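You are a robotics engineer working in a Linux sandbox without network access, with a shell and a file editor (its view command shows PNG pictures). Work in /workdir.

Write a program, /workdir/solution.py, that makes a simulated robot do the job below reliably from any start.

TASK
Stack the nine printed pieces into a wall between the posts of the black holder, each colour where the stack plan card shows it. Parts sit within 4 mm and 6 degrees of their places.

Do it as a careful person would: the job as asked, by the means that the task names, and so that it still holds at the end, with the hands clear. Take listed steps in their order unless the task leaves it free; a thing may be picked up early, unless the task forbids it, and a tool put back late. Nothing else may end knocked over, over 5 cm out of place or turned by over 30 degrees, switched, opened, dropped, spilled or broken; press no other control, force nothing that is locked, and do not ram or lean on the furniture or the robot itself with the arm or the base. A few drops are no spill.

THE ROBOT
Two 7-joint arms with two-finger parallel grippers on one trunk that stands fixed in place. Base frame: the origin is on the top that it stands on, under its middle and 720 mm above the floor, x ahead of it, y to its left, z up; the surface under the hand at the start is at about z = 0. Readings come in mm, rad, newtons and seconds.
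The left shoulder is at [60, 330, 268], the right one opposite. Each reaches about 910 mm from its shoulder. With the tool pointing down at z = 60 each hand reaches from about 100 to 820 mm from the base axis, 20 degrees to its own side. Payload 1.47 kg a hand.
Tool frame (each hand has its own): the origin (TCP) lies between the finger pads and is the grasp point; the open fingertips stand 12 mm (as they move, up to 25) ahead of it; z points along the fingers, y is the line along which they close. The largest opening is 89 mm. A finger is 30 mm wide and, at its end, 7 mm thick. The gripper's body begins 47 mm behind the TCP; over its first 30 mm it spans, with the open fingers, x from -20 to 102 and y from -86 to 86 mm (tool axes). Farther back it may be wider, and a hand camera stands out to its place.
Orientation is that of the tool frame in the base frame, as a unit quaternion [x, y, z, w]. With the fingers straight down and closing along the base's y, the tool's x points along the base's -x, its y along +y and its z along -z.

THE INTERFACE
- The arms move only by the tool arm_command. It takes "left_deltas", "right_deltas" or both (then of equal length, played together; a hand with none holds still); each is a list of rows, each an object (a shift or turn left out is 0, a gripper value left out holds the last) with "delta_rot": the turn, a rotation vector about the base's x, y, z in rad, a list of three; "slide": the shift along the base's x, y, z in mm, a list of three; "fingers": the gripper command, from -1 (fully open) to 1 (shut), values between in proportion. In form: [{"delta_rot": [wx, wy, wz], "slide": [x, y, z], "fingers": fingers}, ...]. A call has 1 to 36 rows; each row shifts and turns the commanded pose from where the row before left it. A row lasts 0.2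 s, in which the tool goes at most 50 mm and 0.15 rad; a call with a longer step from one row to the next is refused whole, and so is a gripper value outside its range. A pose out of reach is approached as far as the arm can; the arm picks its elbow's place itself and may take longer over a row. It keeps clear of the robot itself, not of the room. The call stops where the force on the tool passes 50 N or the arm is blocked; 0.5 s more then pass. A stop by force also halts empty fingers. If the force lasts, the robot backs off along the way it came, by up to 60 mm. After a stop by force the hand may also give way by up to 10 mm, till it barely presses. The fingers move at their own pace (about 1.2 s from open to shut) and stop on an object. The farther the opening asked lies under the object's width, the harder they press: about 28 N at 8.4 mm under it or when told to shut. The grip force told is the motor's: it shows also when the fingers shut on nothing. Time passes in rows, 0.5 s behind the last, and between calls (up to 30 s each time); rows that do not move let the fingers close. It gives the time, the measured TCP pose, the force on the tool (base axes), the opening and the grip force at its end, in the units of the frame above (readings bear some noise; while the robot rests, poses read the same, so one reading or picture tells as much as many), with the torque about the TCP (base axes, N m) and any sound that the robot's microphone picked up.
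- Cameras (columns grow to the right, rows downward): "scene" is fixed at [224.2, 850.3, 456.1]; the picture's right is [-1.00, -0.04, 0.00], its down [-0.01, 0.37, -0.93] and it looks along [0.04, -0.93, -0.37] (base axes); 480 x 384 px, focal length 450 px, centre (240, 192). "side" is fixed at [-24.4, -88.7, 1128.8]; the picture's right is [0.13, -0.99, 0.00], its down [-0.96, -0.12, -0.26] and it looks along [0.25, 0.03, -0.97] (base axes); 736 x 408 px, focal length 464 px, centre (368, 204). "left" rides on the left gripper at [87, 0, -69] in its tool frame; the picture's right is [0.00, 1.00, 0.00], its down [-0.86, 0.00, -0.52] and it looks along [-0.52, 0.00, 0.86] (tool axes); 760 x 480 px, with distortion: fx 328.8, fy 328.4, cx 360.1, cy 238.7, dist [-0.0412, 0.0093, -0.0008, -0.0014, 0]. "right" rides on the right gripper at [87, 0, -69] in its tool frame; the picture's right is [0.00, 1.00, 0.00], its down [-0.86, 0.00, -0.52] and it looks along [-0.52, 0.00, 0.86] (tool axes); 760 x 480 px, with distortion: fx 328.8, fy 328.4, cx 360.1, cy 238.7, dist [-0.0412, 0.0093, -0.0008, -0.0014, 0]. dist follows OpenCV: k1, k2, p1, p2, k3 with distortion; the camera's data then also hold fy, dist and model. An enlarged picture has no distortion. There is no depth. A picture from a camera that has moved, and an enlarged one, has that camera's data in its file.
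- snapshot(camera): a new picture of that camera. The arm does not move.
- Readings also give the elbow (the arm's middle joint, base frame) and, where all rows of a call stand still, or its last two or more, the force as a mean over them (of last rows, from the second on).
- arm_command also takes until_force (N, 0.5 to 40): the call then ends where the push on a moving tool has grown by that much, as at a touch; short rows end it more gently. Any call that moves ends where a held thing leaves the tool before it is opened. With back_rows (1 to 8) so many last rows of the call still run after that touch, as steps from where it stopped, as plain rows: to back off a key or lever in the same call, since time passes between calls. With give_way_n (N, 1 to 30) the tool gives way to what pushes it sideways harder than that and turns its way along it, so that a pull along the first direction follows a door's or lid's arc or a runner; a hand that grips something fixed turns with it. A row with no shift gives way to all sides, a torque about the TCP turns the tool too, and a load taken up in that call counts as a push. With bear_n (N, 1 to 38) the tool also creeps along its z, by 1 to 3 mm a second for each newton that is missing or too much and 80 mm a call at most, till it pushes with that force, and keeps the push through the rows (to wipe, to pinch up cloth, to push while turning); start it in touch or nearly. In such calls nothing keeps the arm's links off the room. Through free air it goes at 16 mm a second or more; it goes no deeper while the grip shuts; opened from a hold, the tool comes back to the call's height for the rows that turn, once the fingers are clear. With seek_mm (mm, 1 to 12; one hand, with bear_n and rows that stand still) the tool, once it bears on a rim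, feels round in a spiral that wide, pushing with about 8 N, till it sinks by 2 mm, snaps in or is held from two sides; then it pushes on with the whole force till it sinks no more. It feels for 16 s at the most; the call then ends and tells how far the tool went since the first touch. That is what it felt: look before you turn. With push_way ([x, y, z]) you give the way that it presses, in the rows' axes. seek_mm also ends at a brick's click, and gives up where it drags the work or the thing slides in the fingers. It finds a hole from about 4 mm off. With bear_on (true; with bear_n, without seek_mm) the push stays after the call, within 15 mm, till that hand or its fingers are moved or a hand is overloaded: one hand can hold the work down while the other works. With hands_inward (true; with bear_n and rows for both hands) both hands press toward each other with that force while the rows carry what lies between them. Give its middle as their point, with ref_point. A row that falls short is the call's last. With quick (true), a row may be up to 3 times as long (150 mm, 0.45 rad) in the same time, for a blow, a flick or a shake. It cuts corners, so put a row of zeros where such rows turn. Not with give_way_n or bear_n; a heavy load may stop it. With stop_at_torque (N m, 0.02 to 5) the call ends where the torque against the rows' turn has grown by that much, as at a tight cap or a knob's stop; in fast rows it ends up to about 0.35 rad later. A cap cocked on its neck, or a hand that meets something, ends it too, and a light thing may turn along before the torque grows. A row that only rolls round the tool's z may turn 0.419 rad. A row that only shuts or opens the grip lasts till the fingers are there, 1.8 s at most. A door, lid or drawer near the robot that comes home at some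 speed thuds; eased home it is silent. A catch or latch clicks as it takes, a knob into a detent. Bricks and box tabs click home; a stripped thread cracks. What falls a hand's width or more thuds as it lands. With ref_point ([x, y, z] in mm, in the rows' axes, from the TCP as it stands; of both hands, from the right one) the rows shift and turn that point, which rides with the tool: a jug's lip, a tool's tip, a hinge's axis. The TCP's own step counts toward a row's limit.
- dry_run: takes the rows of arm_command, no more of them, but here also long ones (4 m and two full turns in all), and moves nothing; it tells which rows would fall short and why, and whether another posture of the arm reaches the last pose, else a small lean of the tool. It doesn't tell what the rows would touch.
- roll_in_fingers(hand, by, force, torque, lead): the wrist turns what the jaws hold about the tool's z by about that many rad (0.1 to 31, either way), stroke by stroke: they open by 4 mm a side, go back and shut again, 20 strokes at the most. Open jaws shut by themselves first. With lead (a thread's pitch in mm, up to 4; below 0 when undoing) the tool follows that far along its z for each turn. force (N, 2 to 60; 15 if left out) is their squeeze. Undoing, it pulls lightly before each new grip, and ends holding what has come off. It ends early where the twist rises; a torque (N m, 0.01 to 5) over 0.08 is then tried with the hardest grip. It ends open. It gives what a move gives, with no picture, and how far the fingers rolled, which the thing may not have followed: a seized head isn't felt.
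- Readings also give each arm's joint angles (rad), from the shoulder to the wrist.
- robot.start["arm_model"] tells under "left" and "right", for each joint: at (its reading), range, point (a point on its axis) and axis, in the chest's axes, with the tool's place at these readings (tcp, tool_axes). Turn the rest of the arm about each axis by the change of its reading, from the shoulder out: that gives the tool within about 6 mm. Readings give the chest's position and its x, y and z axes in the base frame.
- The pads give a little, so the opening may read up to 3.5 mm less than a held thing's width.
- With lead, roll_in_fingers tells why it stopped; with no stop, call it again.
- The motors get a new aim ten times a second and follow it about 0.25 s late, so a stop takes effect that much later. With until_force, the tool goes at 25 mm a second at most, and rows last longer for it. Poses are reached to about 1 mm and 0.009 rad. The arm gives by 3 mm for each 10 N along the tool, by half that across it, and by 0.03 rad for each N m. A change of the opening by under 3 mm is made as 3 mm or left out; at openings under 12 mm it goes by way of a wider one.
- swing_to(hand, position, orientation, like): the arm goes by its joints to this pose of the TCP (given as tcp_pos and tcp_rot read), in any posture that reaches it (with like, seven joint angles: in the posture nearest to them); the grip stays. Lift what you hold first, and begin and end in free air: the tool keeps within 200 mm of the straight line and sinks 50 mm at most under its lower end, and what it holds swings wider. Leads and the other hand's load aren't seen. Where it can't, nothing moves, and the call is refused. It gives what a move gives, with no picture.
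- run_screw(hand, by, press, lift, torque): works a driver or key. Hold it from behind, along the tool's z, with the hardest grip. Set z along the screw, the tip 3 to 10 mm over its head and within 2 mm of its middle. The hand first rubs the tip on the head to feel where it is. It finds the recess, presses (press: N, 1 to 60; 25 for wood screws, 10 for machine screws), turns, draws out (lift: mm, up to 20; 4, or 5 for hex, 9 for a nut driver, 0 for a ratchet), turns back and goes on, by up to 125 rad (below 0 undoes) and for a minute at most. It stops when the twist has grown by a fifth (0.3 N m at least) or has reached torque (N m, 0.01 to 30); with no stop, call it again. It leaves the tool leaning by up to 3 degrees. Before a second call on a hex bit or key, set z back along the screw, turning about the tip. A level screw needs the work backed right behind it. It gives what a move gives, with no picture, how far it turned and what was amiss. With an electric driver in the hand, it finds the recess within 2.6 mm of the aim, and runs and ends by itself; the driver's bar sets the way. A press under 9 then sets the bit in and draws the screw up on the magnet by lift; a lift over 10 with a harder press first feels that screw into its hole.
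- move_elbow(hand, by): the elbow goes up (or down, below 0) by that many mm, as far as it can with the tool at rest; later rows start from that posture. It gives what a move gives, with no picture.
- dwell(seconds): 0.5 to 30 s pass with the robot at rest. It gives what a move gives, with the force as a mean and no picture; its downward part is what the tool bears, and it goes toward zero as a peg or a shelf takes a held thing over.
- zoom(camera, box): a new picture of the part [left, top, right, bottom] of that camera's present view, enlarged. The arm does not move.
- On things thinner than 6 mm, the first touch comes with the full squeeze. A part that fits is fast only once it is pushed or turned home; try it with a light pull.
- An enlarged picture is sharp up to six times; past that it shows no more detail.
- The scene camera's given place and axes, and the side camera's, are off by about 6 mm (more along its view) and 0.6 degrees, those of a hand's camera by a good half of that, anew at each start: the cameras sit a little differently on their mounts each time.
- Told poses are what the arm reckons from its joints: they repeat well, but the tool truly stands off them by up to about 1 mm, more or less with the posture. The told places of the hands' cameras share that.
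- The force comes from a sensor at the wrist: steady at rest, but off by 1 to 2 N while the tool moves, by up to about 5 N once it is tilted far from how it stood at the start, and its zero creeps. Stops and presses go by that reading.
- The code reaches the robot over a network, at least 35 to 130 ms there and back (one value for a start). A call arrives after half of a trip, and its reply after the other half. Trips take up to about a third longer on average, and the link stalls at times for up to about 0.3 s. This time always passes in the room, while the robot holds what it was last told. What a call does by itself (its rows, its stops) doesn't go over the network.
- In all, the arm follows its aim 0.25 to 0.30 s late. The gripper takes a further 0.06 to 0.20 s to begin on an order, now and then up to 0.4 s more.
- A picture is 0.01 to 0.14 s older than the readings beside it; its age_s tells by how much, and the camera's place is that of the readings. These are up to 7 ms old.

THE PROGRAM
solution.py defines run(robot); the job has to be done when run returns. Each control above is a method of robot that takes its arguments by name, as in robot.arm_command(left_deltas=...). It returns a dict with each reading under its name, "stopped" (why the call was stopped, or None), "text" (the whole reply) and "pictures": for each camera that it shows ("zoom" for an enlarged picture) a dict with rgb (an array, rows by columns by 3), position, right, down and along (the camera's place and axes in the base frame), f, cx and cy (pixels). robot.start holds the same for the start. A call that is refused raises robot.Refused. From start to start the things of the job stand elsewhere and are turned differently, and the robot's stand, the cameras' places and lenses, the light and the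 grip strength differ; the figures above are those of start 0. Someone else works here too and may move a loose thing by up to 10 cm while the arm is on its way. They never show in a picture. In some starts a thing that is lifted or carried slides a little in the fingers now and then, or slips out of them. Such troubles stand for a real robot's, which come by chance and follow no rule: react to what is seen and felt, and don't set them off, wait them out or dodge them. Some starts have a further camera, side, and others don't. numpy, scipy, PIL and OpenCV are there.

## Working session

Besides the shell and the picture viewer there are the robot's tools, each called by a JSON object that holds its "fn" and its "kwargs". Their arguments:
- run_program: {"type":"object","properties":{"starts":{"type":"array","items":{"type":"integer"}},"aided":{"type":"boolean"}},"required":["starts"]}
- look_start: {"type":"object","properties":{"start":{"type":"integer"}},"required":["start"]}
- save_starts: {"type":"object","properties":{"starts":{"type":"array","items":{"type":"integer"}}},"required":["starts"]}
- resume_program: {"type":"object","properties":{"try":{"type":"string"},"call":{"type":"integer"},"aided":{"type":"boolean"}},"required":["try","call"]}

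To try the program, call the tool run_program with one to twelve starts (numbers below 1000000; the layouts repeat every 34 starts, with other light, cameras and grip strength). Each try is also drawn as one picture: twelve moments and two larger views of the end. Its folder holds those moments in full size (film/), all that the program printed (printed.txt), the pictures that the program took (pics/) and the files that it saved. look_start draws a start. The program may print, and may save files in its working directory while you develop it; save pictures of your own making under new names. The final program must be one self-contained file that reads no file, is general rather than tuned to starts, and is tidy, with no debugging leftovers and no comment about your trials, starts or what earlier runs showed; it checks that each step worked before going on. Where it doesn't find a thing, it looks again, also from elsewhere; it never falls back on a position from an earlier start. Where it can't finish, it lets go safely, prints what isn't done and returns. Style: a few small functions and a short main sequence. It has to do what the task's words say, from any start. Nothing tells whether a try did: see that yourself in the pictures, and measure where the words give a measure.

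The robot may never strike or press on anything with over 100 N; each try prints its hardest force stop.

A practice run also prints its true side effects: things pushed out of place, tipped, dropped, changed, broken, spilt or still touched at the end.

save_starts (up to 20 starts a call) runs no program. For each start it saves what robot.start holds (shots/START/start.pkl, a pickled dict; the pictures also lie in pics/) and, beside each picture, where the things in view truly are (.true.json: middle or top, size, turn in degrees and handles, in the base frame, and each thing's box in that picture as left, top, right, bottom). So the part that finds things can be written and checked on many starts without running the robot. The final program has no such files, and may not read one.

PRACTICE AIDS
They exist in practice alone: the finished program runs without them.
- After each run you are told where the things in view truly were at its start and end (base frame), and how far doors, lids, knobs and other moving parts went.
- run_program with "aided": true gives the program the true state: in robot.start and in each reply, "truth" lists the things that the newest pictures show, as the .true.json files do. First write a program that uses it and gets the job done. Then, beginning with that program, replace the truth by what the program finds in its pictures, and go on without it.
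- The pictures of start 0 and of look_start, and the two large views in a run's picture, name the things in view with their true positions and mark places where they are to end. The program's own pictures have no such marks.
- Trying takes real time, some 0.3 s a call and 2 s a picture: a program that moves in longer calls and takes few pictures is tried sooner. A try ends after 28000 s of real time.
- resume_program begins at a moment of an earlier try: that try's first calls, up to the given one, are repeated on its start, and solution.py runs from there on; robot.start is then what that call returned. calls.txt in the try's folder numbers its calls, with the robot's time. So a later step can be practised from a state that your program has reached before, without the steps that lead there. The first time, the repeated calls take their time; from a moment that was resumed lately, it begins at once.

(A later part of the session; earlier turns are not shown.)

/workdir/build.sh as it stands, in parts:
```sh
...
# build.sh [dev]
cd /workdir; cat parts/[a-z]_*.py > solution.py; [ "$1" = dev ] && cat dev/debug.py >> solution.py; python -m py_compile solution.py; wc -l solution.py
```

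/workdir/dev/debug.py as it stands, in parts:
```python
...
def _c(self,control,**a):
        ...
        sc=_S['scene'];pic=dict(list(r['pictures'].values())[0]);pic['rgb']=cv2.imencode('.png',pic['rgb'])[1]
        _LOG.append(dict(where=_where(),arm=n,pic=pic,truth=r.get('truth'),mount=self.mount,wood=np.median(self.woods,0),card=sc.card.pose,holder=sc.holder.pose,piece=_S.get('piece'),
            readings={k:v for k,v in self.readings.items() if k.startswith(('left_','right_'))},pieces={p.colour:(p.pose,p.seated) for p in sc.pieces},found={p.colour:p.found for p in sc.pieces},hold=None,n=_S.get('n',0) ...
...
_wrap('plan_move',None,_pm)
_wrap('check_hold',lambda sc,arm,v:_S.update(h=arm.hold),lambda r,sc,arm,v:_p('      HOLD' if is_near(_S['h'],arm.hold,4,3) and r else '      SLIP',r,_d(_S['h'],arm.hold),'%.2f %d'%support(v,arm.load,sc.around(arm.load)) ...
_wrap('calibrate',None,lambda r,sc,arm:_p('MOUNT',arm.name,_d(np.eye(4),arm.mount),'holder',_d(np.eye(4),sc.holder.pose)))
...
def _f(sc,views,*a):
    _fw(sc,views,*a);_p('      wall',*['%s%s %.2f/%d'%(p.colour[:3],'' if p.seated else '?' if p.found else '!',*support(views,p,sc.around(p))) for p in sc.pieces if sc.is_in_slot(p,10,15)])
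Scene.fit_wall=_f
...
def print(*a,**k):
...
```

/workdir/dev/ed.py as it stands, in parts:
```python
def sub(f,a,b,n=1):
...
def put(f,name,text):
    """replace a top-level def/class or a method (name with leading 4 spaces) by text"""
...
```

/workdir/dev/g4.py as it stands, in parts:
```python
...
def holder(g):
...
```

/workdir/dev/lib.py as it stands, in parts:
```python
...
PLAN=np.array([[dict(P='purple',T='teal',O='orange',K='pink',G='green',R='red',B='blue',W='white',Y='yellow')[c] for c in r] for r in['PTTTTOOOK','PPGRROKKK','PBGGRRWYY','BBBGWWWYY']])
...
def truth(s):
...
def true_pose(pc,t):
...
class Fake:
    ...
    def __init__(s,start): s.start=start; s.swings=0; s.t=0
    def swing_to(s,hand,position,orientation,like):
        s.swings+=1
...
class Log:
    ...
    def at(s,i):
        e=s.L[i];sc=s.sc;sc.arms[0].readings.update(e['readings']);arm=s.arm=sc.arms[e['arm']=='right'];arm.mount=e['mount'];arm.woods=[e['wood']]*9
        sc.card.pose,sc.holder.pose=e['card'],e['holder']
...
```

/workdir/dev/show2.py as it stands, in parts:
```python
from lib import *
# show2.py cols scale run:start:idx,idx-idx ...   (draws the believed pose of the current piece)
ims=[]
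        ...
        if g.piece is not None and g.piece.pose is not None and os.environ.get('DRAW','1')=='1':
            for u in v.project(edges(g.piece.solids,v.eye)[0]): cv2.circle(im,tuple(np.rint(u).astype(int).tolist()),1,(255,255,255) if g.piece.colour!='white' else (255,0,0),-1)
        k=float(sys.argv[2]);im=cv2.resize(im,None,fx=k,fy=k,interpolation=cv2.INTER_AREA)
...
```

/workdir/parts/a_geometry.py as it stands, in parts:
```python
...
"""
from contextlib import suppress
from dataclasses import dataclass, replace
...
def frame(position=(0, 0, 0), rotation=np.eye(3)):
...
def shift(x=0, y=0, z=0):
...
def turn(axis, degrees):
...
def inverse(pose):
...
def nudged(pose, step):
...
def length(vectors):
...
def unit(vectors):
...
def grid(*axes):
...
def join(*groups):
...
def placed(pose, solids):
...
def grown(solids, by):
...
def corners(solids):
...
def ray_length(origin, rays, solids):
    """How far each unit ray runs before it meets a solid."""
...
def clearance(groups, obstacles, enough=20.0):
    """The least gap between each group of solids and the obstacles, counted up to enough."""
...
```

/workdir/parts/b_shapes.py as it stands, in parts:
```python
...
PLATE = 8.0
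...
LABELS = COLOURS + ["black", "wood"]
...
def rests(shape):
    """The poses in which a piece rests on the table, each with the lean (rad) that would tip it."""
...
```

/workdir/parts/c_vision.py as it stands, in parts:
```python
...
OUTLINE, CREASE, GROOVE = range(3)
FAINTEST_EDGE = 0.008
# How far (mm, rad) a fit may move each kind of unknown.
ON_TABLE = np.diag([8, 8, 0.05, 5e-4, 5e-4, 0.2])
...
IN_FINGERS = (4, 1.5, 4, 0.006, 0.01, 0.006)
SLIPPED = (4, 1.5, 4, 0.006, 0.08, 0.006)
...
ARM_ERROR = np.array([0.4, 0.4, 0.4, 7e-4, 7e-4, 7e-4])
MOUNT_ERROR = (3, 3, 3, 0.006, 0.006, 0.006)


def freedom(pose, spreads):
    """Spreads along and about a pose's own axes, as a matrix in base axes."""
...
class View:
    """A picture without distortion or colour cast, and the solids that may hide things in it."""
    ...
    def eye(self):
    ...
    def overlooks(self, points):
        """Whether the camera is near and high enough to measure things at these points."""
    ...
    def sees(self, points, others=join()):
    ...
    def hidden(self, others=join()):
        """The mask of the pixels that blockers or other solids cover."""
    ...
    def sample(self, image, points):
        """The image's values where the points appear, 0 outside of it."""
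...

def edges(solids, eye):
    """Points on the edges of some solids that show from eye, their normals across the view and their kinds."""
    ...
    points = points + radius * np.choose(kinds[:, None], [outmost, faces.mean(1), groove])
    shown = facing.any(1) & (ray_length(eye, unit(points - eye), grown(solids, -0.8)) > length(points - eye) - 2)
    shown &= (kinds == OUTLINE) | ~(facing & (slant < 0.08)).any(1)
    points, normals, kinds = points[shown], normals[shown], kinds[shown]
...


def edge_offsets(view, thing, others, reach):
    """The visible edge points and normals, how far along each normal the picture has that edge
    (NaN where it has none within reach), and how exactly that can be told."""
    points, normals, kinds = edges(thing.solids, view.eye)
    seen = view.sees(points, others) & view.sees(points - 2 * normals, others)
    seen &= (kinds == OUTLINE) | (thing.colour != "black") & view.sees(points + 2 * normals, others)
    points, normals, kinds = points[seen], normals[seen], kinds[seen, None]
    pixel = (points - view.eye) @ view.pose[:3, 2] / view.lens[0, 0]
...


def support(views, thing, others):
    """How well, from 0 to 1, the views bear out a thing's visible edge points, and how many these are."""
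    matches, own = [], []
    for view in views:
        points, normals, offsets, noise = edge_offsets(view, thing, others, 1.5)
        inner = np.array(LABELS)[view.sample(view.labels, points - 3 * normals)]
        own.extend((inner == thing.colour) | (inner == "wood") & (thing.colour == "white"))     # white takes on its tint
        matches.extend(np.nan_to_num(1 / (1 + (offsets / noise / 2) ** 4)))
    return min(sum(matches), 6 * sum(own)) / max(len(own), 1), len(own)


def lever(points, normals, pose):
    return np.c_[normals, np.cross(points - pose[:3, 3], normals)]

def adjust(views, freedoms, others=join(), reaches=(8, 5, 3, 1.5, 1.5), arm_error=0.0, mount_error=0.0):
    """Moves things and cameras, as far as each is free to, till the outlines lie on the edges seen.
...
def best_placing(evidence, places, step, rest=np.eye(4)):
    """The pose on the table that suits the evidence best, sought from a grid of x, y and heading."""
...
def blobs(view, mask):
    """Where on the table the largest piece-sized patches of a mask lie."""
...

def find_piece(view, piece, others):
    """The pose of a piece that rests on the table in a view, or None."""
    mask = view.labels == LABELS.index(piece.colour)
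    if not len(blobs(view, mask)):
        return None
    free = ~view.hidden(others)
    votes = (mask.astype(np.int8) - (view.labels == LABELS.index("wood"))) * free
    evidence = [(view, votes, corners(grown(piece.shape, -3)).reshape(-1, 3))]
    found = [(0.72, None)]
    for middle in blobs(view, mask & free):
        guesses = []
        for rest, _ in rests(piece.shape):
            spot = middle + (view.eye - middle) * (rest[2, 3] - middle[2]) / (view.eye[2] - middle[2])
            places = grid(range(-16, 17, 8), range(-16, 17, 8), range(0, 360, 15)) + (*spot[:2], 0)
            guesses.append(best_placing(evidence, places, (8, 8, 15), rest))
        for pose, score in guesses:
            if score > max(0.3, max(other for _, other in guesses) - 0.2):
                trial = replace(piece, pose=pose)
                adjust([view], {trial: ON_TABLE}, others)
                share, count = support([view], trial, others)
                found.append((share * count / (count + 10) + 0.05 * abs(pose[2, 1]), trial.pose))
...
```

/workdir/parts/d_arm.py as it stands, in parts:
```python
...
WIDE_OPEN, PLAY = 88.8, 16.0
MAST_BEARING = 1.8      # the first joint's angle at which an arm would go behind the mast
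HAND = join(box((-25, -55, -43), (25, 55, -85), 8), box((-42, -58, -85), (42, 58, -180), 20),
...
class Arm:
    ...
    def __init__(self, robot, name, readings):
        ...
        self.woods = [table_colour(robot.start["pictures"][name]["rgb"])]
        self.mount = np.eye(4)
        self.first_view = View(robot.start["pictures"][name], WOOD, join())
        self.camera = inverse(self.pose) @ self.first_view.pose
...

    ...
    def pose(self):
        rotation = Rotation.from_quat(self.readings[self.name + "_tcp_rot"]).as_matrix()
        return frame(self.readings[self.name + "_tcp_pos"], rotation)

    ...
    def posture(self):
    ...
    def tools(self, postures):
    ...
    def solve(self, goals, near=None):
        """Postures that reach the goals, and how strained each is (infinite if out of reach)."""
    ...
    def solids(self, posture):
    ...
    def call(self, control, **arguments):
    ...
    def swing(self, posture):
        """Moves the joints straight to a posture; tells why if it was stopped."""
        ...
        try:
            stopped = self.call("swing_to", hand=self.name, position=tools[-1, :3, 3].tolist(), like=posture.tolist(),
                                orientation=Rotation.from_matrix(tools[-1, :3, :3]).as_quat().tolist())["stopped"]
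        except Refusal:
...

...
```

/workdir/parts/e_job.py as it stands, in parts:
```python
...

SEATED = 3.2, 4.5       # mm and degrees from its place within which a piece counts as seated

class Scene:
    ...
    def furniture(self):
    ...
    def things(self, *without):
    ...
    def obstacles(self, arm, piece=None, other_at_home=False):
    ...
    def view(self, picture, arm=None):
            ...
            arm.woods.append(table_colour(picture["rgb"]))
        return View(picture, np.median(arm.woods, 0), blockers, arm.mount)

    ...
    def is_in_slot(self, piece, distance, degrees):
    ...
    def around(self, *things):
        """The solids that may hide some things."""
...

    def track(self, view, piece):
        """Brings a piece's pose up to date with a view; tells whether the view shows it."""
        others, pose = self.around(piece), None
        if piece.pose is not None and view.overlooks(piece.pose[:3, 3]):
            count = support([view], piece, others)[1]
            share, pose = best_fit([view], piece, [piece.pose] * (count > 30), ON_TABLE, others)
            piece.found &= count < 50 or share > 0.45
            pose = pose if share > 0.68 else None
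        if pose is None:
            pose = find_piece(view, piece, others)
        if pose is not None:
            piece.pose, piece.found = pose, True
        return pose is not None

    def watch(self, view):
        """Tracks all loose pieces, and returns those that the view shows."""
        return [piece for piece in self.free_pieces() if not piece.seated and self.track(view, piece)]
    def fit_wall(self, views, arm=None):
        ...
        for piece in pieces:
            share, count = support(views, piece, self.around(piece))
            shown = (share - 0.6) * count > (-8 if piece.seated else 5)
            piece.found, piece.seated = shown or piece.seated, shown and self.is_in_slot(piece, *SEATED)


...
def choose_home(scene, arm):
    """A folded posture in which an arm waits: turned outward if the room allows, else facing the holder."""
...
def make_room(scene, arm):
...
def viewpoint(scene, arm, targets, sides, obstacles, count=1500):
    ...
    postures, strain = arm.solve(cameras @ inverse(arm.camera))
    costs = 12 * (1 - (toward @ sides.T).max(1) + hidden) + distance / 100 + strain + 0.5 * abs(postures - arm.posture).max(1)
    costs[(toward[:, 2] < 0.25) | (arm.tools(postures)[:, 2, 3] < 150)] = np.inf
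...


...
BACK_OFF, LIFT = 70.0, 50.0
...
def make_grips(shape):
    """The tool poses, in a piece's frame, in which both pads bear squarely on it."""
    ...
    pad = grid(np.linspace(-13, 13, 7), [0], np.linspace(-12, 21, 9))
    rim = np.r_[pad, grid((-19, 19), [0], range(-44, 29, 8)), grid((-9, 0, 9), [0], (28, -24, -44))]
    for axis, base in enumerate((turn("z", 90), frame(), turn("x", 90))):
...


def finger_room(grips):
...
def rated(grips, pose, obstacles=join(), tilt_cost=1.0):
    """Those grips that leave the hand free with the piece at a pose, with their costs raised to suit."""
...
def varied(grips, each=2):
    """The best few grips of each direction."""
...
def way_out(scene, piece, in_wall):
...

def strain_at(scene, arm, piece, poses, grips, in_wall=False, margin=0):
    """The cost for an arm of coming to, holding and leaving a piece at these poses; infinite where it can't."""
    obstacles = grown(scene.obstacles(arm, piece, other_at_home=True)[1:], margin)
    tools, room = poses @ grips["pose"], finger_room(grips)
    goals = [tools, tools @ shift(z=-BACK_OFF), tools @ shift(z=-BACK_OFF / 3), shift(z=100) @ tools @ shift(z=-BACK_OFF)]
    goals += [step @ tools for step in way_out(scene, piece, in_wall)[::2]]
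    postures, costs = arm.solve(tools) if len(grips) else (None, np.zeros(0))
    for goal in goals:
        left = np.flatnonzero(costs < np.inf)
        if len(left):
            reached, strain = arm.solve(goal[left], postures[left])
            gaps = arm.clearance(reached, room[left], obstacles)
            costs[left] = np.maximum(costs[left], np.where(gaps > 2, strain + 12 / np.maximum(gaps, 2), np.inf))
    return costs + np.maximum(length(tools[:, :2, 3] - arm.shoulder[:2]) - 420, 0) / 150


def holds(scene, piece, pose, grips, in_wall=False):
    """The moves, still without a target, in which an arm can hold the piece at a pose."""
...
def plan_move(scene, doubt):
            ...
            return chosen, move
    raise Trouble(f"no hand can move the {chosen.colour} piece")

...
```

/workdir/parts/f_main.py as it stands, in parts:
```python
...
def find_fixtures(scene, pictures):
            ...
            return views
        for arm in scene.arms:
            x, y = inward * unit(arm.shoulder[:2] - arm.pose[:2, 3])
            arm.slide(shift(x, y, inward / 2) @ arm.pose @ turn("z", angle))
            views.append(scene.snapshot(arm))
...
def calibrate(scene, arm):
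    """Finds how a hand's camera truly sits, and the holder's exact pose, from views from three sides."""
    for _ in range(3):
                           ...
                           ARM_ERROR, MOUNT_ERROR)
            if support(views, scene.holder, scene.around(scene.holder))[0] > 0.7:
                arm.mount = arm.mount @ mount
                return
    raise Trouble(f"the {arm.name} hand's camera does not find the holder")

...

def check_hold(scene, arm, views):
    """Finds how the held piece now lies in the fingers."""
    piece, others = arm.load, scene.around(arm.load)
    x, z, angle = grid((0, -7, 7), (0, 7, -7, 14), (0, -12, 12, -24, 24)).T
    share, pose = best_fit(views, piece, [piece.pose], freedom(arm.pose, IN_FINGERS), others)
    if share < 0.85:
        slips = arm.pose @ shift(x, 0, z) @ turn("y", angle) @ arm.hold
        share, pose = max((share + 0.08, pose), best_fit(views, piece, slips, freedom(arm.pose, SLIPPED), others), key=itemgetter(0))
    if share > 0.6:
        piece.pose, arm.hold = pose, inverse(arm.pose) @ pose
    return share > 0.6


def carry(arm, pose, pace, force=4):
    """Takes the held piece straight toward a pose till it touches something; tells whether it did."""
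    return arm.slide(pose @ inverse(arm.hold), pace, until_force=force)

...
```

View /workdir/dev/m.png

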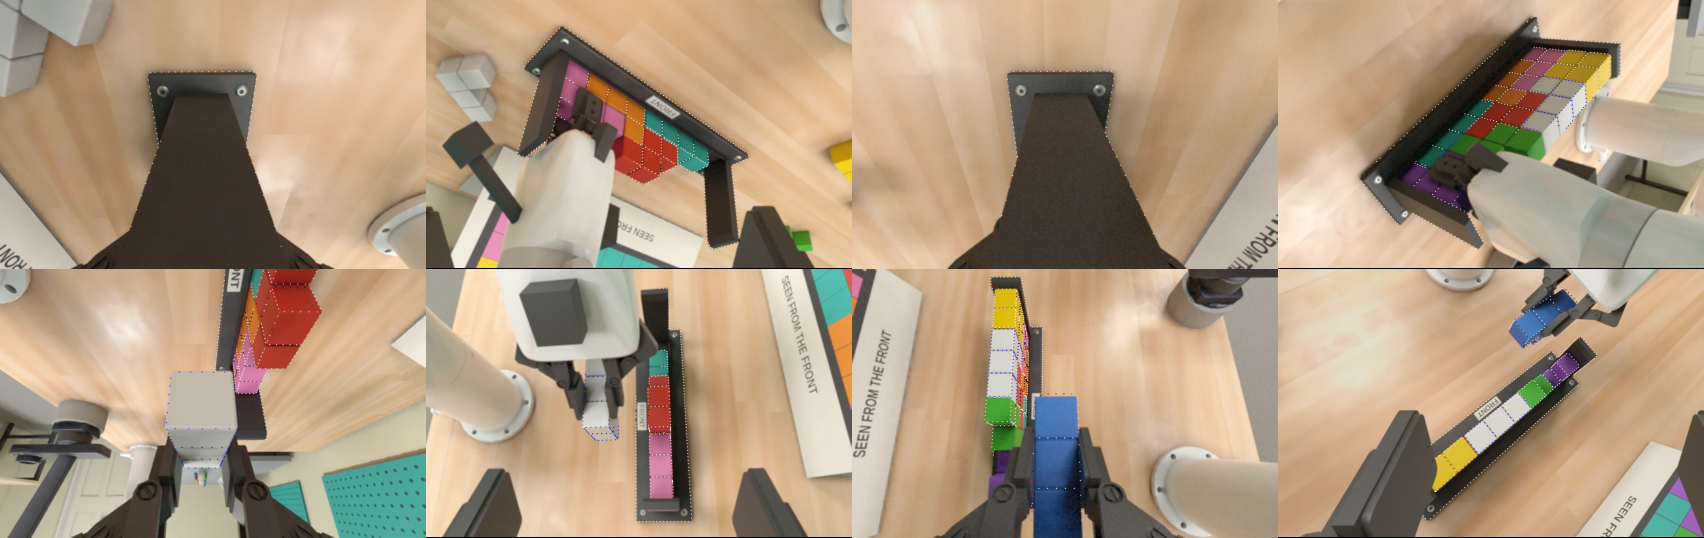

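```bash
cd /workdir/dev; cp -r ../parts parts_v2; python - <<'E'
from ed import *
sub('a','from contextlib import','from collections import namedtuple\nfrom contextlib import')
sub('c','FAINTEST_EDGE = 0.008\n','FAINTEST_EDGE, GRAZING = 0.008, 0.3\n')
sub('c','def edges(solids, eye):','def edges(solids, eye, least_slant):')
sub('c','''    shown = facing.any(1) & (ray_length(eye, unit(points - eye), grown(solids, -0.8)) > length(points - eye) - 2)
''','''    shown = (facing & (slant > least_slant)).any(1)
    shown &= ray_length(eye, unit(points - eye), grown(solids, -0.8)) > length(points - eye) - 2
''')
sub('c','def edge_offsets(view, thing, others, reach):','def edge_offsets(view, thing, others, reach, least_slant=0.0):')
sub('c','edges(thing.solids, view.eye)','edges(thing.solids, view.eye, least_slant)')
sub('c','''    seen &= (kinds == OUTLINE) | (thing.colour != "black") & view.sees(points + 2 * normals, others)
''','''    if thing.colour == "black":     # its foot merges with its shadow
        seen &= (kinds == OUTLINE) & (points[:, 2] > PLATE / 2)
    else:
        seen &= (kinds == OUTLINE) | view.sees(points + 2 * normals, others)
''')
sub('c','''MOUNT_ERROR = (3, 3, 3, 0.006, 0.006, 0.006)
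''','''MOUNT_ERROR = (3, 3, 3, 0.006, 0.006, 0.006)
# How well pictures bear out a thing's edges (up to 1), how many edge points they show, and whether they prove every part.
Support = namedtuple("Support", "share count whole pose", defaults=(0, 0, False, None))
''')
put('c','support','''
def support(views, thing, others):
    matches, parts, own = [], [], []
    for view in views:
        points, normals, offsets, noise = edge_offsets(view, thing, others, 1.5, GRAZING)
        inner = np.array(LABELS)[view.sample(view.labels, points - 3 * normals)]
        own.extend((inner == thing.colour) | (inner == "wood") & (thing.colour == "white"))     # white takes on its tint
        matches.extend(np.nan_to_num(1 / (1 + (offsets / noise / 2) ** 4)))
        parts.extend(length(points[:, None] - thing.solids[:, :3, 3]).argmin(1))
    weakest = np.bincount(parts, np.subtract(matches, 0.5), len(thing.shape)).min()
    share = min(sum(matches), 6 * sum(own)) / max(len(own), 1) + 0.04 * min(weakest, 0)
    return Support(share, len(own), weakest > 1.5, thing.pose)
''')
put('c','best_fit','''
def best_fit(views, thing, guesses, free, others):
    """Fits a thing from one guessed pose after another, the likeliest first, and returns the best support."""
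    best = Support()
    for pose in guesses:
        trial = replace(thing, pose=pose)
        adjust(views, {trial: free}, others)
        fit = support(views, trial, others)
        if fit.count > 30 and fit.share + 0.1 * fit.whole > best.share + 0.1 * best.whole + 0.03:
            best = fit
        if best.share > 0.93 and best.whole:
            break
    return best
''')
put('c','find_piece','''
def find_piece(view, piece, others):
    """The best fit of a piece that rests on the table to a view."""
    mask = view.labels == LABELS.index(piece.colour)
    if not len(blobs(view, mask)):
        return Support()
    free = ~view.hidden(others)
    votes = (mask.astype(np.int8) - (view.labels == LABELS.index("wood"))) * free
    evidence = [(view, votes, corners(grown(piece.shape, -3)).reshape(-1, 3))]
    guesses = []
    for middle in blobs(view, mask & free):
        placings = []
        for rest, _ in rests(piece.shape):
            spot = middle + (view.eye - middle) * (rest[2, 3] - middle[2]) / (view.eye[2] - middle[2])
            places = grid(range(-16, 17, 8), range(-16, 17, 8), range(0, 360, 15)) + (*spot[:2], 0)
            placings.append(best_placing(evidence, places, (8, 8, 15), rest))
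        placings.sort(key=itemgetter(1), reverse=True)
        guesses += [pose for pose, score in placings if score > max(0.3, placings[0][1] - 0.2)]
    return best_fit([view], piece, guesses, ON_TABLE, others)
''')
put('e','    track','''
    def track(self, view, piece):
        """Brings a piece's pose up to date with a view; tells whether the view shows it.
        A piece that is seen only in part is not yet taken as found."""
        others, fit = self.around(piece), Support()
        if piece.pose is not None and view.overlooks(piece.pose[:3, 3]):
            count = support([view], piece, others).count
            fit = best_fit([view], piece, [piece.pose] * (count > 30), ON_TABLE, others)
            piece.found &= count < 50 or fit.share > 0.45
        if fit.share < 0.7 or not (piece.found or fit.whole):
            fit = find_piece(view, piece, others)
            if fit.share < 0.75 or piece.found and not fit.whole:
                return False
        piece.pose, piece.found = fit.pose, piece.found or fit.whole
        return piece.found
''')
sub('e','''            share, count = support(views, piece, self.around(piece))
            shown = (share - 0.6) * count > (-8 if piece.seated else 5)
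            piece.found, piece.seated = shown or piece.seated, shown and self.is_in_slot(piece, *SEATED)
''','''            fit = support(views, piece, self.around(piece))
            if piece.seated:
                piece.seated = (fit.share - 0.6) * fit.count > -8 and self.is_in_slot(piece, *TOLERANCE)
            else:
                piece.found = fit.share > 0.7 and fit.whole
                piece.seated = piece.found and self.is_in_slot(piece, *0.8 * TOLERANCE)
''')
sub('e','SEATED = 3.2, 4.5       # mm and degrees from its place within which a piece counts as seated','TOLERANCE = np.array([4.0, 6.0])      # mm and degrees that a piece may be off its place')
# per-arm offset
sub('d','''        self.mount = np.eye(4)
''','''        self.mount = np.eye(4)              # how the camera sits off its told pose
        self.offset = np.zeros(3)           # what makes this arm's told positions agree with the other's
''')
sub('d','frame(self.readings[self.name + "_tcp_pos"], rotation)','frame(self.readings[self.name + "_tcp_pos"] + self.offset, rotation)')
sub('d','''            stopped = self.call("swing_to", hand=self.name, position=tools[-1, :3, 3].tolist(), like=posture.tolist(),
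''','''            stopped = self.call("swing_to", hand=self.name, like=posture.tolist(), position=(tools[-1, :3, 3] - self.offset).tolist(),
''')
sub('e','return View(picture, np.median(arm.woods, 0), blockers, arm.mount)','return View({**picture, "position": picture["position"] + arm.offset}, np.median(arm.woods, 0), blockers, arm.mount)')
sub('f','''"""Finds how a hand's camera truly sits, and the holder's exact pose, from views from three sides."""''','''"""Finds how a hand's camera truly sits, from views from three sides; returns the holder's exact place."""''')
sub('f','''scene.around(scene.holder))[0] > 0.7:
                arm.mount = arm.mount @ mount
                return
''','''scene.around(scene.holder)).share > 0.7:
                arm.mount = mount
                return scene.holder.pose[:3, 3]
''')
sub('f','''    for arm in scene.arms:
        calibrate(scene, arm)
''','''    first, second = (calibrate(scene, arm) for arm in scene.arms)
    scene.arms[0].offset = second - first
''')
put('f','check_hold','''
def check_hold(scene, arm, views):
    """Finds how the held piece now lies in the fingers, if enough of it shows; tells whether the views agree."""
    piece, others = arm.load, scene.around(arm.load)
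    if support(views, piece, others).count < 40:
        return True
    best = best_fit(views, piece, [piece.pose], freedom(arm.pose, IN_FINGERS), others)
    for angles, spreads in (([0], IN_FINGERS), ((0, -12, 12, -24, 24), SLIPPED)):
        if best.share < 0.85:
            x, z, angle = grid((0, -7, 7), (0, 7, -7, 14), angles).T
            fit = best_fit(views, piece, arm.pose @ shift(x, 0, z) @ turn("y", angle) @ arm.hold, freedom(arm.pose, spreads), others)
            best = fit if fit.share > best.share + 0.07 else best
    if best.share > 0.6:
        piece.pose, arm.hold = best.pose, inverse(arm.pose) @ best.pose
    return best.share > 0.6
''')
sub('e','costs = 12 * (1 - (toward @ sides.T).max(1) + hidden) + distance','costs = 25 * (1 - (toward @ sides.T).max(1)) + 12 * hidden + distance')
sub('e','rim = np.r_[pad, grid((-19, 19), [0], range(-44, 29, 8)), grid((-9, 0, 9), [0], (28, -24, -44))]','rim = np.r_[pad, grid((-22, 22), [0], range(-44, 30, 4)), grid(range(-16, 17, 8), [0], (29, -24, -44))]')
sub('debug.py','support(v,arm.load,sc.around(arm.load))','support(v,arm.load,sc.around(arm.load))[:2]')
sub('debug.py','*support(views,p,sc.around(p))','*support(views,p,sc.around(p))[:2]')
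sub('debug.py','mount=self.mount,','mount=self.mount,offset=sc.arms[0].offset,')
sub('lib.py',"arm.woods=[e['wood']]*9","arm.woods=[e['wood']]*9;sc.arms[0].offset=e.get('offset',np.zeros(3))")
sub('show2.py','edges(g.piece.solids,v.eye)','edges(g.piece.solids,v.eye,0)')
E
cat > t23.py <<'E'
from lib import *
g=Log(13,1033);g.at(len(g.L)-1);sc=g.sc;p=g.P['purple'];print(p.pose)
for a in sc.arms: a.home=choose_home(sc,a)
G=make_grips(p.shape);picks=rated(G,p.pose,join(sc.furniture(),sc.things(p)));V=varied(picks);print(len(G),len(picks),len(V))
for arm in sc.arms:
  T=p.pose@V['pose'];q,s=arm.solve(T);ob=sc.obstacles(arm,p,True)[1:]
  print(arm.name,np.isfinite(s).sum())
  for k in np.flatnonzero(s<np.inf):
    goals=np.array([T[k],T[k]@shift(z=-70),shift(z=100)@T[k]@shift(z=-70),shift(z=50)@T[k]]);r,st=arm.solve(goals,q[k]);room=finger_room(V[k:k+1])[0]
    print('  ',T[k,:3,2]*10,T[k,:3,0]*10,q[k],st,arm.clearance(r,room,ob),arm.clearance(r,room,join()))
E
python t23.py | head -70
```

```text
[[  0.3   0.    0.9  27.7]
 [  0.9   0.   -0.3 117. ]
 [ -0.    1.   -0.   13.6]
 [  0.    0.    0.    1. ]]
19368 41 19
left 0
right 5
   [ -0.  -0. -10.] [ 3.5  9.4 -0. ] [1.6 0.4 0.  2.2 0.  0.6 0.4] [0.8 0.8 0.8 0.8] [ 8.9  8.9 -2.7  8.9] [20. 20. 20. 20.]
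   [ -0.  -0. -10.] [ 3.5  9.4 -0. ] [1.6 0.4 0.  2.2 0.  0.6 0.4] [0.8 0.8 0.8 0.8] [ 8.9  8.9 -3.1  8.9] [20. 20. 20. 20.]
   [-0.9 -2.4 -9.7] [ 3.4  9.1 -2.6] [1.6 0.5 0.  1.9 0.1 1.  0.3] [0.6 0.6 0.6 0.6] [-14.9 -28.  -28.  -14.9] [20. 20. 20. 20.]
   [-0.9 -2.4 -9.7] [-3.4 -9.1  2.6] [ 1.6  0.5  0.   1.9  0.1  1.  -2.9] [0.7 0.7 0.7 0.7] [  7.9 -15.6  -5.8 -22.8] [20. 20. 20. 20.]
   [-2.5 -6.6 -7.1] [-2.5 -6.6  7.1] [ 1.5  1.   0.   1.2  0.2  1.7 -2.9] [1.  inf inf 0.9] [-64.  -76.4 -72.5 -63.9] [20. 20. 20. 20.]
```

```bash
cd /workdir/dev; sed -i 's/^MAST_BEARING = 1.8 /MAST_BEARING = 2.05/' ../parts/d_arm.py; python t23.py | sed -n 5,22p; cat t2.py
```

```text
19368 41 19
left 0
right 13
   [ -0.  -0. -10.] [ 3.5  9.4 -0. ] [1.6 0.4 0.  2.2 0.  0.6 0.4] [0.4 0.4 0.4 0.4] [ 8.9  8.9 -2.7  8.9] [20. 20. 20. 20.]
   [ -0.  -0. -10.] [ 3.5  9.4 -0. ] [1.6 0.4 0.  2.2 0.  0.6 0.4] [0.4 0.4 0.4 0.4] [ 8.9  8.9 -3.1  8.9] [20. 20. 20. 20.]
   [ 0.9  2.4 -9.7] [3.4 9.1 2.6] [ 1.7  0.3 -0.1  2.4 -0.3  0.2  0.7] [0.9 0.7 0.4 0.8] [-8.3 -0.1 19.4  0.4] [20. 20. 20. 20.]
   [ 0.9  2.4 -9.7] [3.4 9.1 2.6] [ 1.7  0.3 -0.1  2.4 -0.3  0.2  0.7] [0.9 0.7 0.4 0.8] [-7.8  0.3 19.8  0.8] [20. 20. 20. 20.]
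   [-0.9 -2.4 -9.7] [ 3.4  9.1 -2.6] [1.6 0.5 0.  1.9 0.1 1.  0.3] [0.4 0.4 0.5 0.4] [-14.9 -28.  -28.  -14.9] [20. 20. 20. 20.]
   [-0.9 -2.4 -9.7] [-3.4 -9.1  2.6] [ 1.6  0.5  0.   1.9  0.1  1.  -2.9] [0.7 0.7 0.7 0.7] [  7.9 -15.6  -5.8 -22.8] [20. 20. 20. 20.]
   [ 2.4 -0.9 -9.7] [-9.1  3.4 -2.6] [ 1.9  0.4 -0.   2.1 -0.3  0.8 -0.8] [0.8 0.8 0.8 0.8] [-9.9 -1.2  4.4 -1.6] [20. 20. 20. 20.]
   [ 2.4 -0.9 -9.7] [ 9.1 -3.4  2.6] [ 1.9  0.4 -0.   2.1 -0.3  0.8  2.4] [0.8 0.8 0.8 0.8] [-9.9 -1.3  4.5 -1.6] [20. 20. 20. 20.]
   [ -0.  -0. -10.] [-9.4  3.5  0. ] [ 1.7  0.3 -0.   2.3  0.   0.5 -1.1] [0.5 0.5 0.5 0.5] [-21.7 -10.7  10.7 -14.3] [20. 20. 20. 20.]
   [ -0.  -0. -10.] [ 9.4 -3.5 -0. ] [1.7 0.3 0.  2.3 0.  0.5 2.1] [0.5 0.5 0.5 0.5] [-21.7 -10.7  10.7 -14.3] [20. 20. 20. 20.]
   [ -0.  -0. -10.] [ 9.4 -3.5 -0. ] [1.7 0.3 0.  2.3 0.  0.5 2.1] [0.5 0.5 0.5 0.5] [-21.3 -10.2  11.4 -13.8] [20. 20. 20. 20.]
   [ -0.  -0. -10.] [-9.4  3.5  0. ] [ 1.7  0.3 -0.   2.3  0.   0.5 -1.1] [0.5 0.5 0.5 0.5] [-21.3 -10.1  11.4 -13.8] [20. 20. 20. 20.]
   [-2.5 -6.6 -7.1] [-2.5 -6.6  7.1] [ 1.5  1.   0.   1.2  0.2  1.7 -2.9] [1.  inf inf 0.9] [-64.  -76.4 -72.5 -63.9] [20. 20. 20. 20.]
from lib import *
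L=pickle.load(open('dev/layouts.pkl','rb'))
def setq(arm,q): arm.swing(q); arm.robot.swings-=1
for s in map(int,sys.argv[1:]):
    if s not in L: continue
    rb=Fake(pickle.load(open(f'shots/{s}/start.pkl','rb')));sc=Scene(rb);sc.card.pose,sc.holder.pose=L[s];th=truth(s)
    sc.pieces=building_order(PLAN)
    for p in sc.pieces: p.pose=true_pose(p,th[p.colour])
    sc.area=Delaunay(np.vstack([corners(p.solids).reshape(-1,3)[:,:2] for p in sc.pieces+[sc.card]]+[a.shoulder[:2] for a in sc.arms]))
    for a in sc.arms: a.home=choose_home(sc,a)
    out='';t0=time.time();tp=0
    for p in sc.pieces:
        G=make_grips(p.shape);out+=' '+p.colour[:2]+':'
        try:
          for k in range(5):
            t=time.time();m=plan_move(sc,p,G);tp+=time.time()-t;arm=m.arm;make_room(sc,arm)
            wall=m.target is None;tg=sc.holder.pose@p.slot if wall else m.target
            T0=(p.pose@m.grip['pose'])[None];T1=(tg@m.grip['pose'])[None];q0=arm.solve(T0)[0];q1=arm.solve(T1)[0]
            out+='%s%d/%d'%(arm.name[0].upper() if wall else arm.name[0],*[round(np.degrees(np.arccos(-T[0,2,2]*.99999))) for T in(T0,T1)])
            arm.readings[arm.name+'_gripper_width']=m.grip['width']+PLAY
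            travel(sc,arm,arm.solve(T0@shift(z=-BACK_OFF),q0)[0][0]);arm.readings[arm.name+'_gripper_width']=m.grip['width']
            arm.load,arm.hold=p,inverse(m.grip['pose']);setq(arm,arm.solve(shift(z=LIFT)@T0,q0)[0][0])
            travel(sc,arm,arm.solve(way_out(sc,p,wall)[-1]@T1,q1)[0][0])
            if wall:
                w=post_watcher(sc,arm)[-1];d=(inverse(sc.holder.pose@p.slot)@w.pose@w.camera)[:3,3]
                out+='(%d %.1f %.1f)'%(length(d),*unit(d)[1:]) if w is not arm else '(NONE)'
            arm.load=None
            setq(arm,arm.solve(T1@shift(z=-BACK_OFF),q1)[0][0]);p.pose=tg
            if wall: break
        except Trouble as e: out+='!!'+str(e)
        for a in sc.arms: a.load=None
        p.seated=True;p.pose=sc.holder.pose@p.slot
    print(s,'%.0f/%.0fs'%(tp,time.time()-t0),rb.swings,out,flush=True)
```

```bash
cd /workdir/dev; python - <<'E'
from ed import *
put('e','strain_at','''
def strain_at(scene, arm, piece, poses, grips, in_wall=False, margin=0):
    """The cost for an arm of coming to, holding and leaving a piece at these poses; infinite where it can't."""
    obstacles = grown(scene.obstacles(arm, piece, other_at_home=True)[1:], margin)
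    tools, room = poses @ grips["pose"], finger_room(grips)
    overhead = shift(z=100) @ tools @ shift(z=-BACK_OFF)
    goals = [tools, tools @ shift(z=-BACK_OFF), tools @ shift(z=-BACK_OFF / 3)]
    postures, costs = arm.solve(tools) if len(grips) else (None, np.zeros(0))
    for goal in goals + [step @ tools for step in way_out(scene, piece, in_wall)[::2]] + [overhead]:
        left = np.flatnonzero(costs < np.inf)
        if len(left):
            reached, strain = arm.solve(goal[left], postures[left])
            gaps = arm.clearance(reached, room[left], obstacles)
            strain = np.where(gaps > 2, strain + 12 / np.maximum(gaps, 2), np.inf)
            costs[left] = np.maximum(costs[left], strain.clip(max=12) if goal is overhead else strain)
    return costs + np.maximum(length(tools[:, :2, 3] - arm.shoulder[:2]) - 420, 0) / 150
''')
E
cat > t2.py <<'E'
from lib import *
# t2.py shuffle_mm seed layouts...   offline planner
L=pickle.load(open('/workdir/dev/layouts.pkl','rb'))
def setq(arm,q): arm.swing(q); arm.robot.swings-=1
def shuffle(sc,mm,rng):
    for p in sc.pieces:
        for _ in range(50):
            a=rng.uniform(0,7);T=shift(*rng.uniform(.3,1)*mm*np.array([np.cos(a),np.sin(a)]))@nudged(p.pose,np.r_[0,0,0,0,0,rng.uniform(-.5,.5)])
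            if clearance(placed(T[None],p.shape),join(sc.furniture(),sc.things(p),*[a.column for a in sc.arms]))[0]>10: p.pose=T;break
for s in map(int,sys.argv[3:]):
    if s not in L or L[s][1] is None: continue
    rb=Fake(pickle.load(open(f'/workdir/shots/{s}/start.pkl','rb')));sc=Scene(rb);sc.card.pose,sc.holder.pose=L[s];th=truth(s)
    sc.pieces=building_order(PLAN)
    for p in sc.pieces: p.pose=true_pose(p,th[p.colour]);p.found=True
    sc.area=Delaunay(np.vstack([corners(p.solids).reshape(-1,3)[:,:2] for p in sc.pieces+[sc.card]]+[a.shoulder[:2] for a in sc.arms]))
    if float(sys.argv[1]): shuffle(sc,float(sys.argv[1]),np.random.default_rng([s,int(sys.argv[2])]))
    for a in sc.arms: a.home=choose_home(sc,a)
    out='';t0=time.time();tp=0;doubt=0;last=None;n=0
    while not all(p.seated for p in sc.pieces) and doubt<6 and n<45:
        try:
            t=time.time();p,m=plan_move(sc,doubt);tp+=time.time()-t;arm=m.arm;make_room(sc,arm);n+=1
            if p is not last: out+=' '+p.colour[:2]+':';last=p
            wall=m.target is None;tg=sc.holder.pose@p.slot if wall else m.target
            T0=(p.pose@m.grip['pose'])[None];T1=(tg@m.grip['pose'])[None];q0=arm.solve(T0)[0];q1=arm.solve(T1)[0]
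            out+=arm.name[0].upper() if wall else '%s%d'%(arm.name[0],tg[2,3])
            arm.readings[arm.name+'_gripper_width']=m.grip['width']+PLAY
            come_near(sc,arm,T0[0],T0[0]@shift(z=-BACK_OFF));arm.readings[arm.name+'_gripper_width']=m.grip['width']
            P0=p.pose;arm.load,arm.hold=p,inverse(m.grip['pose']);setq(arm,arm.solve(shift(z=LIFT)@T0,q0)[0][0])
            come_near(sc,arm,T1[0],way_out(sc,p,wall)[-1]@T1[0])
            if wall:
                w=post_watcher(sc,arm)[-1];d=(inverse(sc.holder.pose@p.slot)@w.pose@w.camera)[:3,3]
                out+='%+d'%(10*unit(d)[1]) if w is not arm else '(NONE)'
            arm.load=None
            setq(arm,arm.solve(T1@shift(z=-BACK_OFF),q1)[0][0]);p.pose=tg;p.seated=wall;doubt=0
            if wall: make_room(sc,arm)
        except Trouble as e:
            out+=' !!'+str(e)[:40].replace('no hand can move the ','');doubt+=1
            for a in sc.arms:
                if a.load: a.load.pose=P0;a.load=None
    q=[p for p in sc.pieces if not p.seated]
    print(s,'%.0f/%.0fs'%(tp,time.time()-t0),n,out,'FAIL %s'%q[0].pose[:2,3] if q else '',flush=True)
E
(python t2.py 0 0 13 3 7 9 25 26 27 & python t2.py 0 0 28 29 30 31 32 33 20; wait)
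```

```text
Traceback (most recent call last):
  File "/workdir/dev/t2.py", line 31, in <module>
    w=post_watcher(sc,arm)[-1];d=(inverse(sc.holder.pose@p.slot)@w.pose@w.camera)[:3,3]
      ~~~~~~~~~~~~^^^^^^^^
  File "/tmp/sol_4617.py", line 1319, in post_watcher
    watcher.set_opening(WIDE_OPEN)
    ~~~~~~~~~~~~~~~~~~~^^^^^^^^^^^
  File "/tmp/sol_4617.py", line 686, in set_opening
    self.call("arm_command", **{self.name + "_deltas": [{"fingers": 1 - 2 * min(opening / WIDE_OPEN, 1)}]})
    ~~~~~~~~~^^^^^^^^^^^^^^^^^^^^^^^^^^^^^^^^^^^^^^^^^^^^^^^^^^^^^^^^^^^^^^^^^^^^^^^^^^^^^^^^^^^^^^^^^^^^^^
  File "/tmp/sol_4617.py", line 651, in call
    reply = getattr(self.robot, control)(**arguments)
            ~~~~~~~^^^^^^^^^^^^^^^^^^^^^
AttributeError: 'Fake' object has no attribute 'arm_command'
Traceback (most recent call last):
  File "/workdir/dev/t2.py", line 31, in <module>
    w=post_watcher(sc,arm)[-1];d=(inverse(sc.holder.pose@p.slot)@w.pose@w.camera)[:3,3]
      ~~~~~~~~~~~~^^^^^^^^
  File "/tmp/sol_4616.py", line 1319, in post_watcher
    watcher.set_opening(WIDE_OPEN)
    ~~~~~~~~~~~~~~~~~~~^^^^^^^^^^^
  File "/tmp/sol_4616.py", line 686, in set_opening
    self.call("arm_command", **{self.name + "_deltas": [{"fingers": 1 - 2 * min(opening / WIDE_OPEN, 1)}]})
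    ~~~~~~~~~^^^^^^^^^^^^^^^^^^^^^^^^^^^^^^^^^^^^^^^^^^^^^^^^^^^^^^^^^^^^^^^^^^^^^^^^^^^^^^^^^^^^^^^^^^^^^^
  File "/tmp/sol_4616.py", line 651, in call
    reply = getattr(self.robot, control)(**arguments)
            ~~~~~~~^^^^^^^^^^^^^^^^^^^^^
AttributeError: 'Fake' object has no attribute 'arm_command'
```

```bash
cd /workdir/dev; python - <<'E'
from ed import *
sub('lib.py','    def swing_to(s,','''    def arm_command(s,**k):
        (n,r),=k.items();return {'stopped':None,n[:-7]+'_gripper_width':44.4*(1-r[0]['fingers'])}
    def swing_to(s,''')
E
(python t2.py 0 0 13 3 7 9 25 26 27 & python t2.py 0 0 28 29 30 31 32 33 20; wait)
```

```text
13 35/41s 21  te:l55l13L+5 or:l20L+7 re:r27R-8 pi:l34l27L+6 wh:r34L+6 gr:l29L+5 ye:l27L+7 pu:r13l41L+7 bl:l41L+6 
    left [-1.6 -0.4  0.   2.1  0.   1.4  0. ] [ 49.5 688.9 326.1] {}
    left [ 1.7 -0.3 -0.   2.3 -0.6  1.1 -1. ] [108.5 -76.2 286.6] {}
    left [-1.6 -0.4  0.   2.1  0.   1.4  0. ] [ 49.5 688.9 326.1] {}
    left [ 1.7 -0.8  0.   2.8 -1.   0.8  0.2] [111.3 -32.2 291.5] {}
28 38/56s 21  te:l55l13L-8 or:r20R+6 re:l13l27L+7 pi:r48r27R-7 wh:r34R+6 gr:l29L+7 ye:r27R+6 pu:r41R-8 bl:l41L+6 
3 36/42s 21  te:l55l13L+6 or:l48L+7 re:l13l27L+7 pi:l48l27L+7 wh:r34L+7 gr:l29L+6 ye:l27L+7 pu:r41L+6 bl:l34L+7 
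29 38/44s 23  te:l55l13L+6 or:l20L+7 re:l13l27L+7 pi:r48r27R-8 wh:r13r34L+7 gr:l29L+7 ye:l27L+7 pu:l13l41L+6 bl:l34L+7 
7 29/35s 19  te:r55R+6 or:r48R+6 re:r27R+5 pi:r48r27R+6 wh:r48R+6 gr:r27R+6 ye:r27R+7 pu:r41R+6 bl:l34R+5 
31 35/44s 21  te:l55L+6 or:l13l48L+6 re:l13l27L+5 pi:l34l27L+6 wh:l34L+6 gr:l29L+6 ye:l27L+5 pu:r41L+3 bl:l41L+6 
9 38/45s 22  te:l55l13L+6 or:l48L+7 re:l13l27L+6 pi:l34l27L+7 wh:r13l34L+6 gr:l27L+6 ye:l27L+7 pu:r41R-8 bl:l34L+7 
    left [-1.6 -0.4  0.   2.1  0.   1.4  0. ] [ 49.4 688.9 325.9] {}
    left [ 1.7 -0.2 -0.   2.3 -0.5  1.  -0.8] [ 93.7 -91.8 234.9] {}
    left [ 1.8 -0.3 -0.   2.1 -0.3  1.2 -1.1] [ 43.8 -79.3 327.7] {}
    left [-1.6 -0.4  0.   2.1  0.   1.4  0. ] [ 49.4 688.9 325.9] {}
32 41/63s 23  te:l55l13L-7 or:l13l13l48R-7 !!the left arm has no free way re:l13l27L-8 pi:r34r27R-5 wh:r48R-6 gr:r29R-6 ye:r27R+4 pu:r41R-7 bl:l41L+2 
    left [-1.6 -0.4  0.   2.1  0.   1.4  0. ] [ 49.5 688.9 326.2] {}
    left [ 1.7 -0.2 -0.   2.2 -0.5  1.3 -1.5] [121.6 -78.1 284.5] {}
    left [-1.6 -0.4  0.   2.1  0.   1.4  0. ] [ 49.5 688.9 326.2] {}
    left [ 1.7 -0.4 -0.   2.4 -0.6  1.  -0.8] [118.5 -73.7 295.1] {}
    right [-1.6 -0.4  0.   2.1  0.   1.4  0. ] [  49.4 -688.8  326.2] {}
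    right [ 1.7 -0.4  0.   2.3 -0.4  1.8 -1.9] [133.2 -94.3 286. ] {}
25 38/67s 20  te:l55r13R+6 or:r20R+6 re:r27R-7 pi:r48r27R-7 wh:r34R+4 gr:l29L+6 ye:l27L+6 pu:r41R-7 bl:l41L+6 
33 44/57s 23  te:l55l13L-8 or:l13l48R+6 re:l13l27L+6 pi:r48r27R+6 wh:r34R+7 gr:l13l27R+6 ye:r27R+6 pu:r41R+6 bl:l41R+6 
    left [-1.6 -0.4  0.   2.1  0.   1.4  0. ] [ 49.5 688.8 326.1] {}
    left [ 1.6 -0.5  0.   2.6 -0.6  0.8 -0.7] [114.5 -62.1 241.2] {}
    left [ 1.6 -0.3 -0.   2.3 -0.4  1.1 -1.2] [113.5 -77.3 268.4] {}
    left [-1.6 -0.4  0.   2.1  0.   1.4  0. ] [ 49.5 688.8 326.1] {}
    right [-1.6 -0.4  0.   2.1  0.   1.4  0. ] [  49.4 -689.   326.1] {}
    right [ 1.6 -0.9  0.   2.7 -0.6  1.  -0.8] [127.7  -9.2 315. ] {}
26 45/81s 22  te:l55l13L-8 or:r48R-7 !!the left arm has no free way re:l13l27L-8 pi:r34r27R-8 wh:r34R+6 gr:r29R+6 ye:r27R-7 pu:r41R-8 bl:l13l41L+5 
20 45/55s 22  te:l55l13L+5 or:l20L+6 re:l13l27L+7 pi:l48l27L+7 wh:r48L+6 gr:l27L+6 ye:l27L+6 pu:r13r41L+6 bl:l34L+5 
    left [-1.6 -0.4  0.   2.1  0.   1.4  0. ] [ 49.5 688.9 326.2] {}
    left [ 1.6 -0.6  0.   2.6 -0.9  0.8 -0. ] [126.5 -62.1 283.1] {}
    right [-1.6 -0.4  0.   2.1  0.   1.4  0. ] [  49.6 -688.7  326.2] {}
    right [ 1.8 -0.6 -0.   2.4 -0.4  1.8 -1.6] [ 110.5 -112.5  288.4] {}
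27 49/72s 22  te:l55l13R+7 or:l13l20L-8 re:r13l27L+7 pi:r48r27R+6 wh:r34R+6 gr:l29L-8 ye:l27L+6 pu:r41R+6 bl:l41L+6 
```

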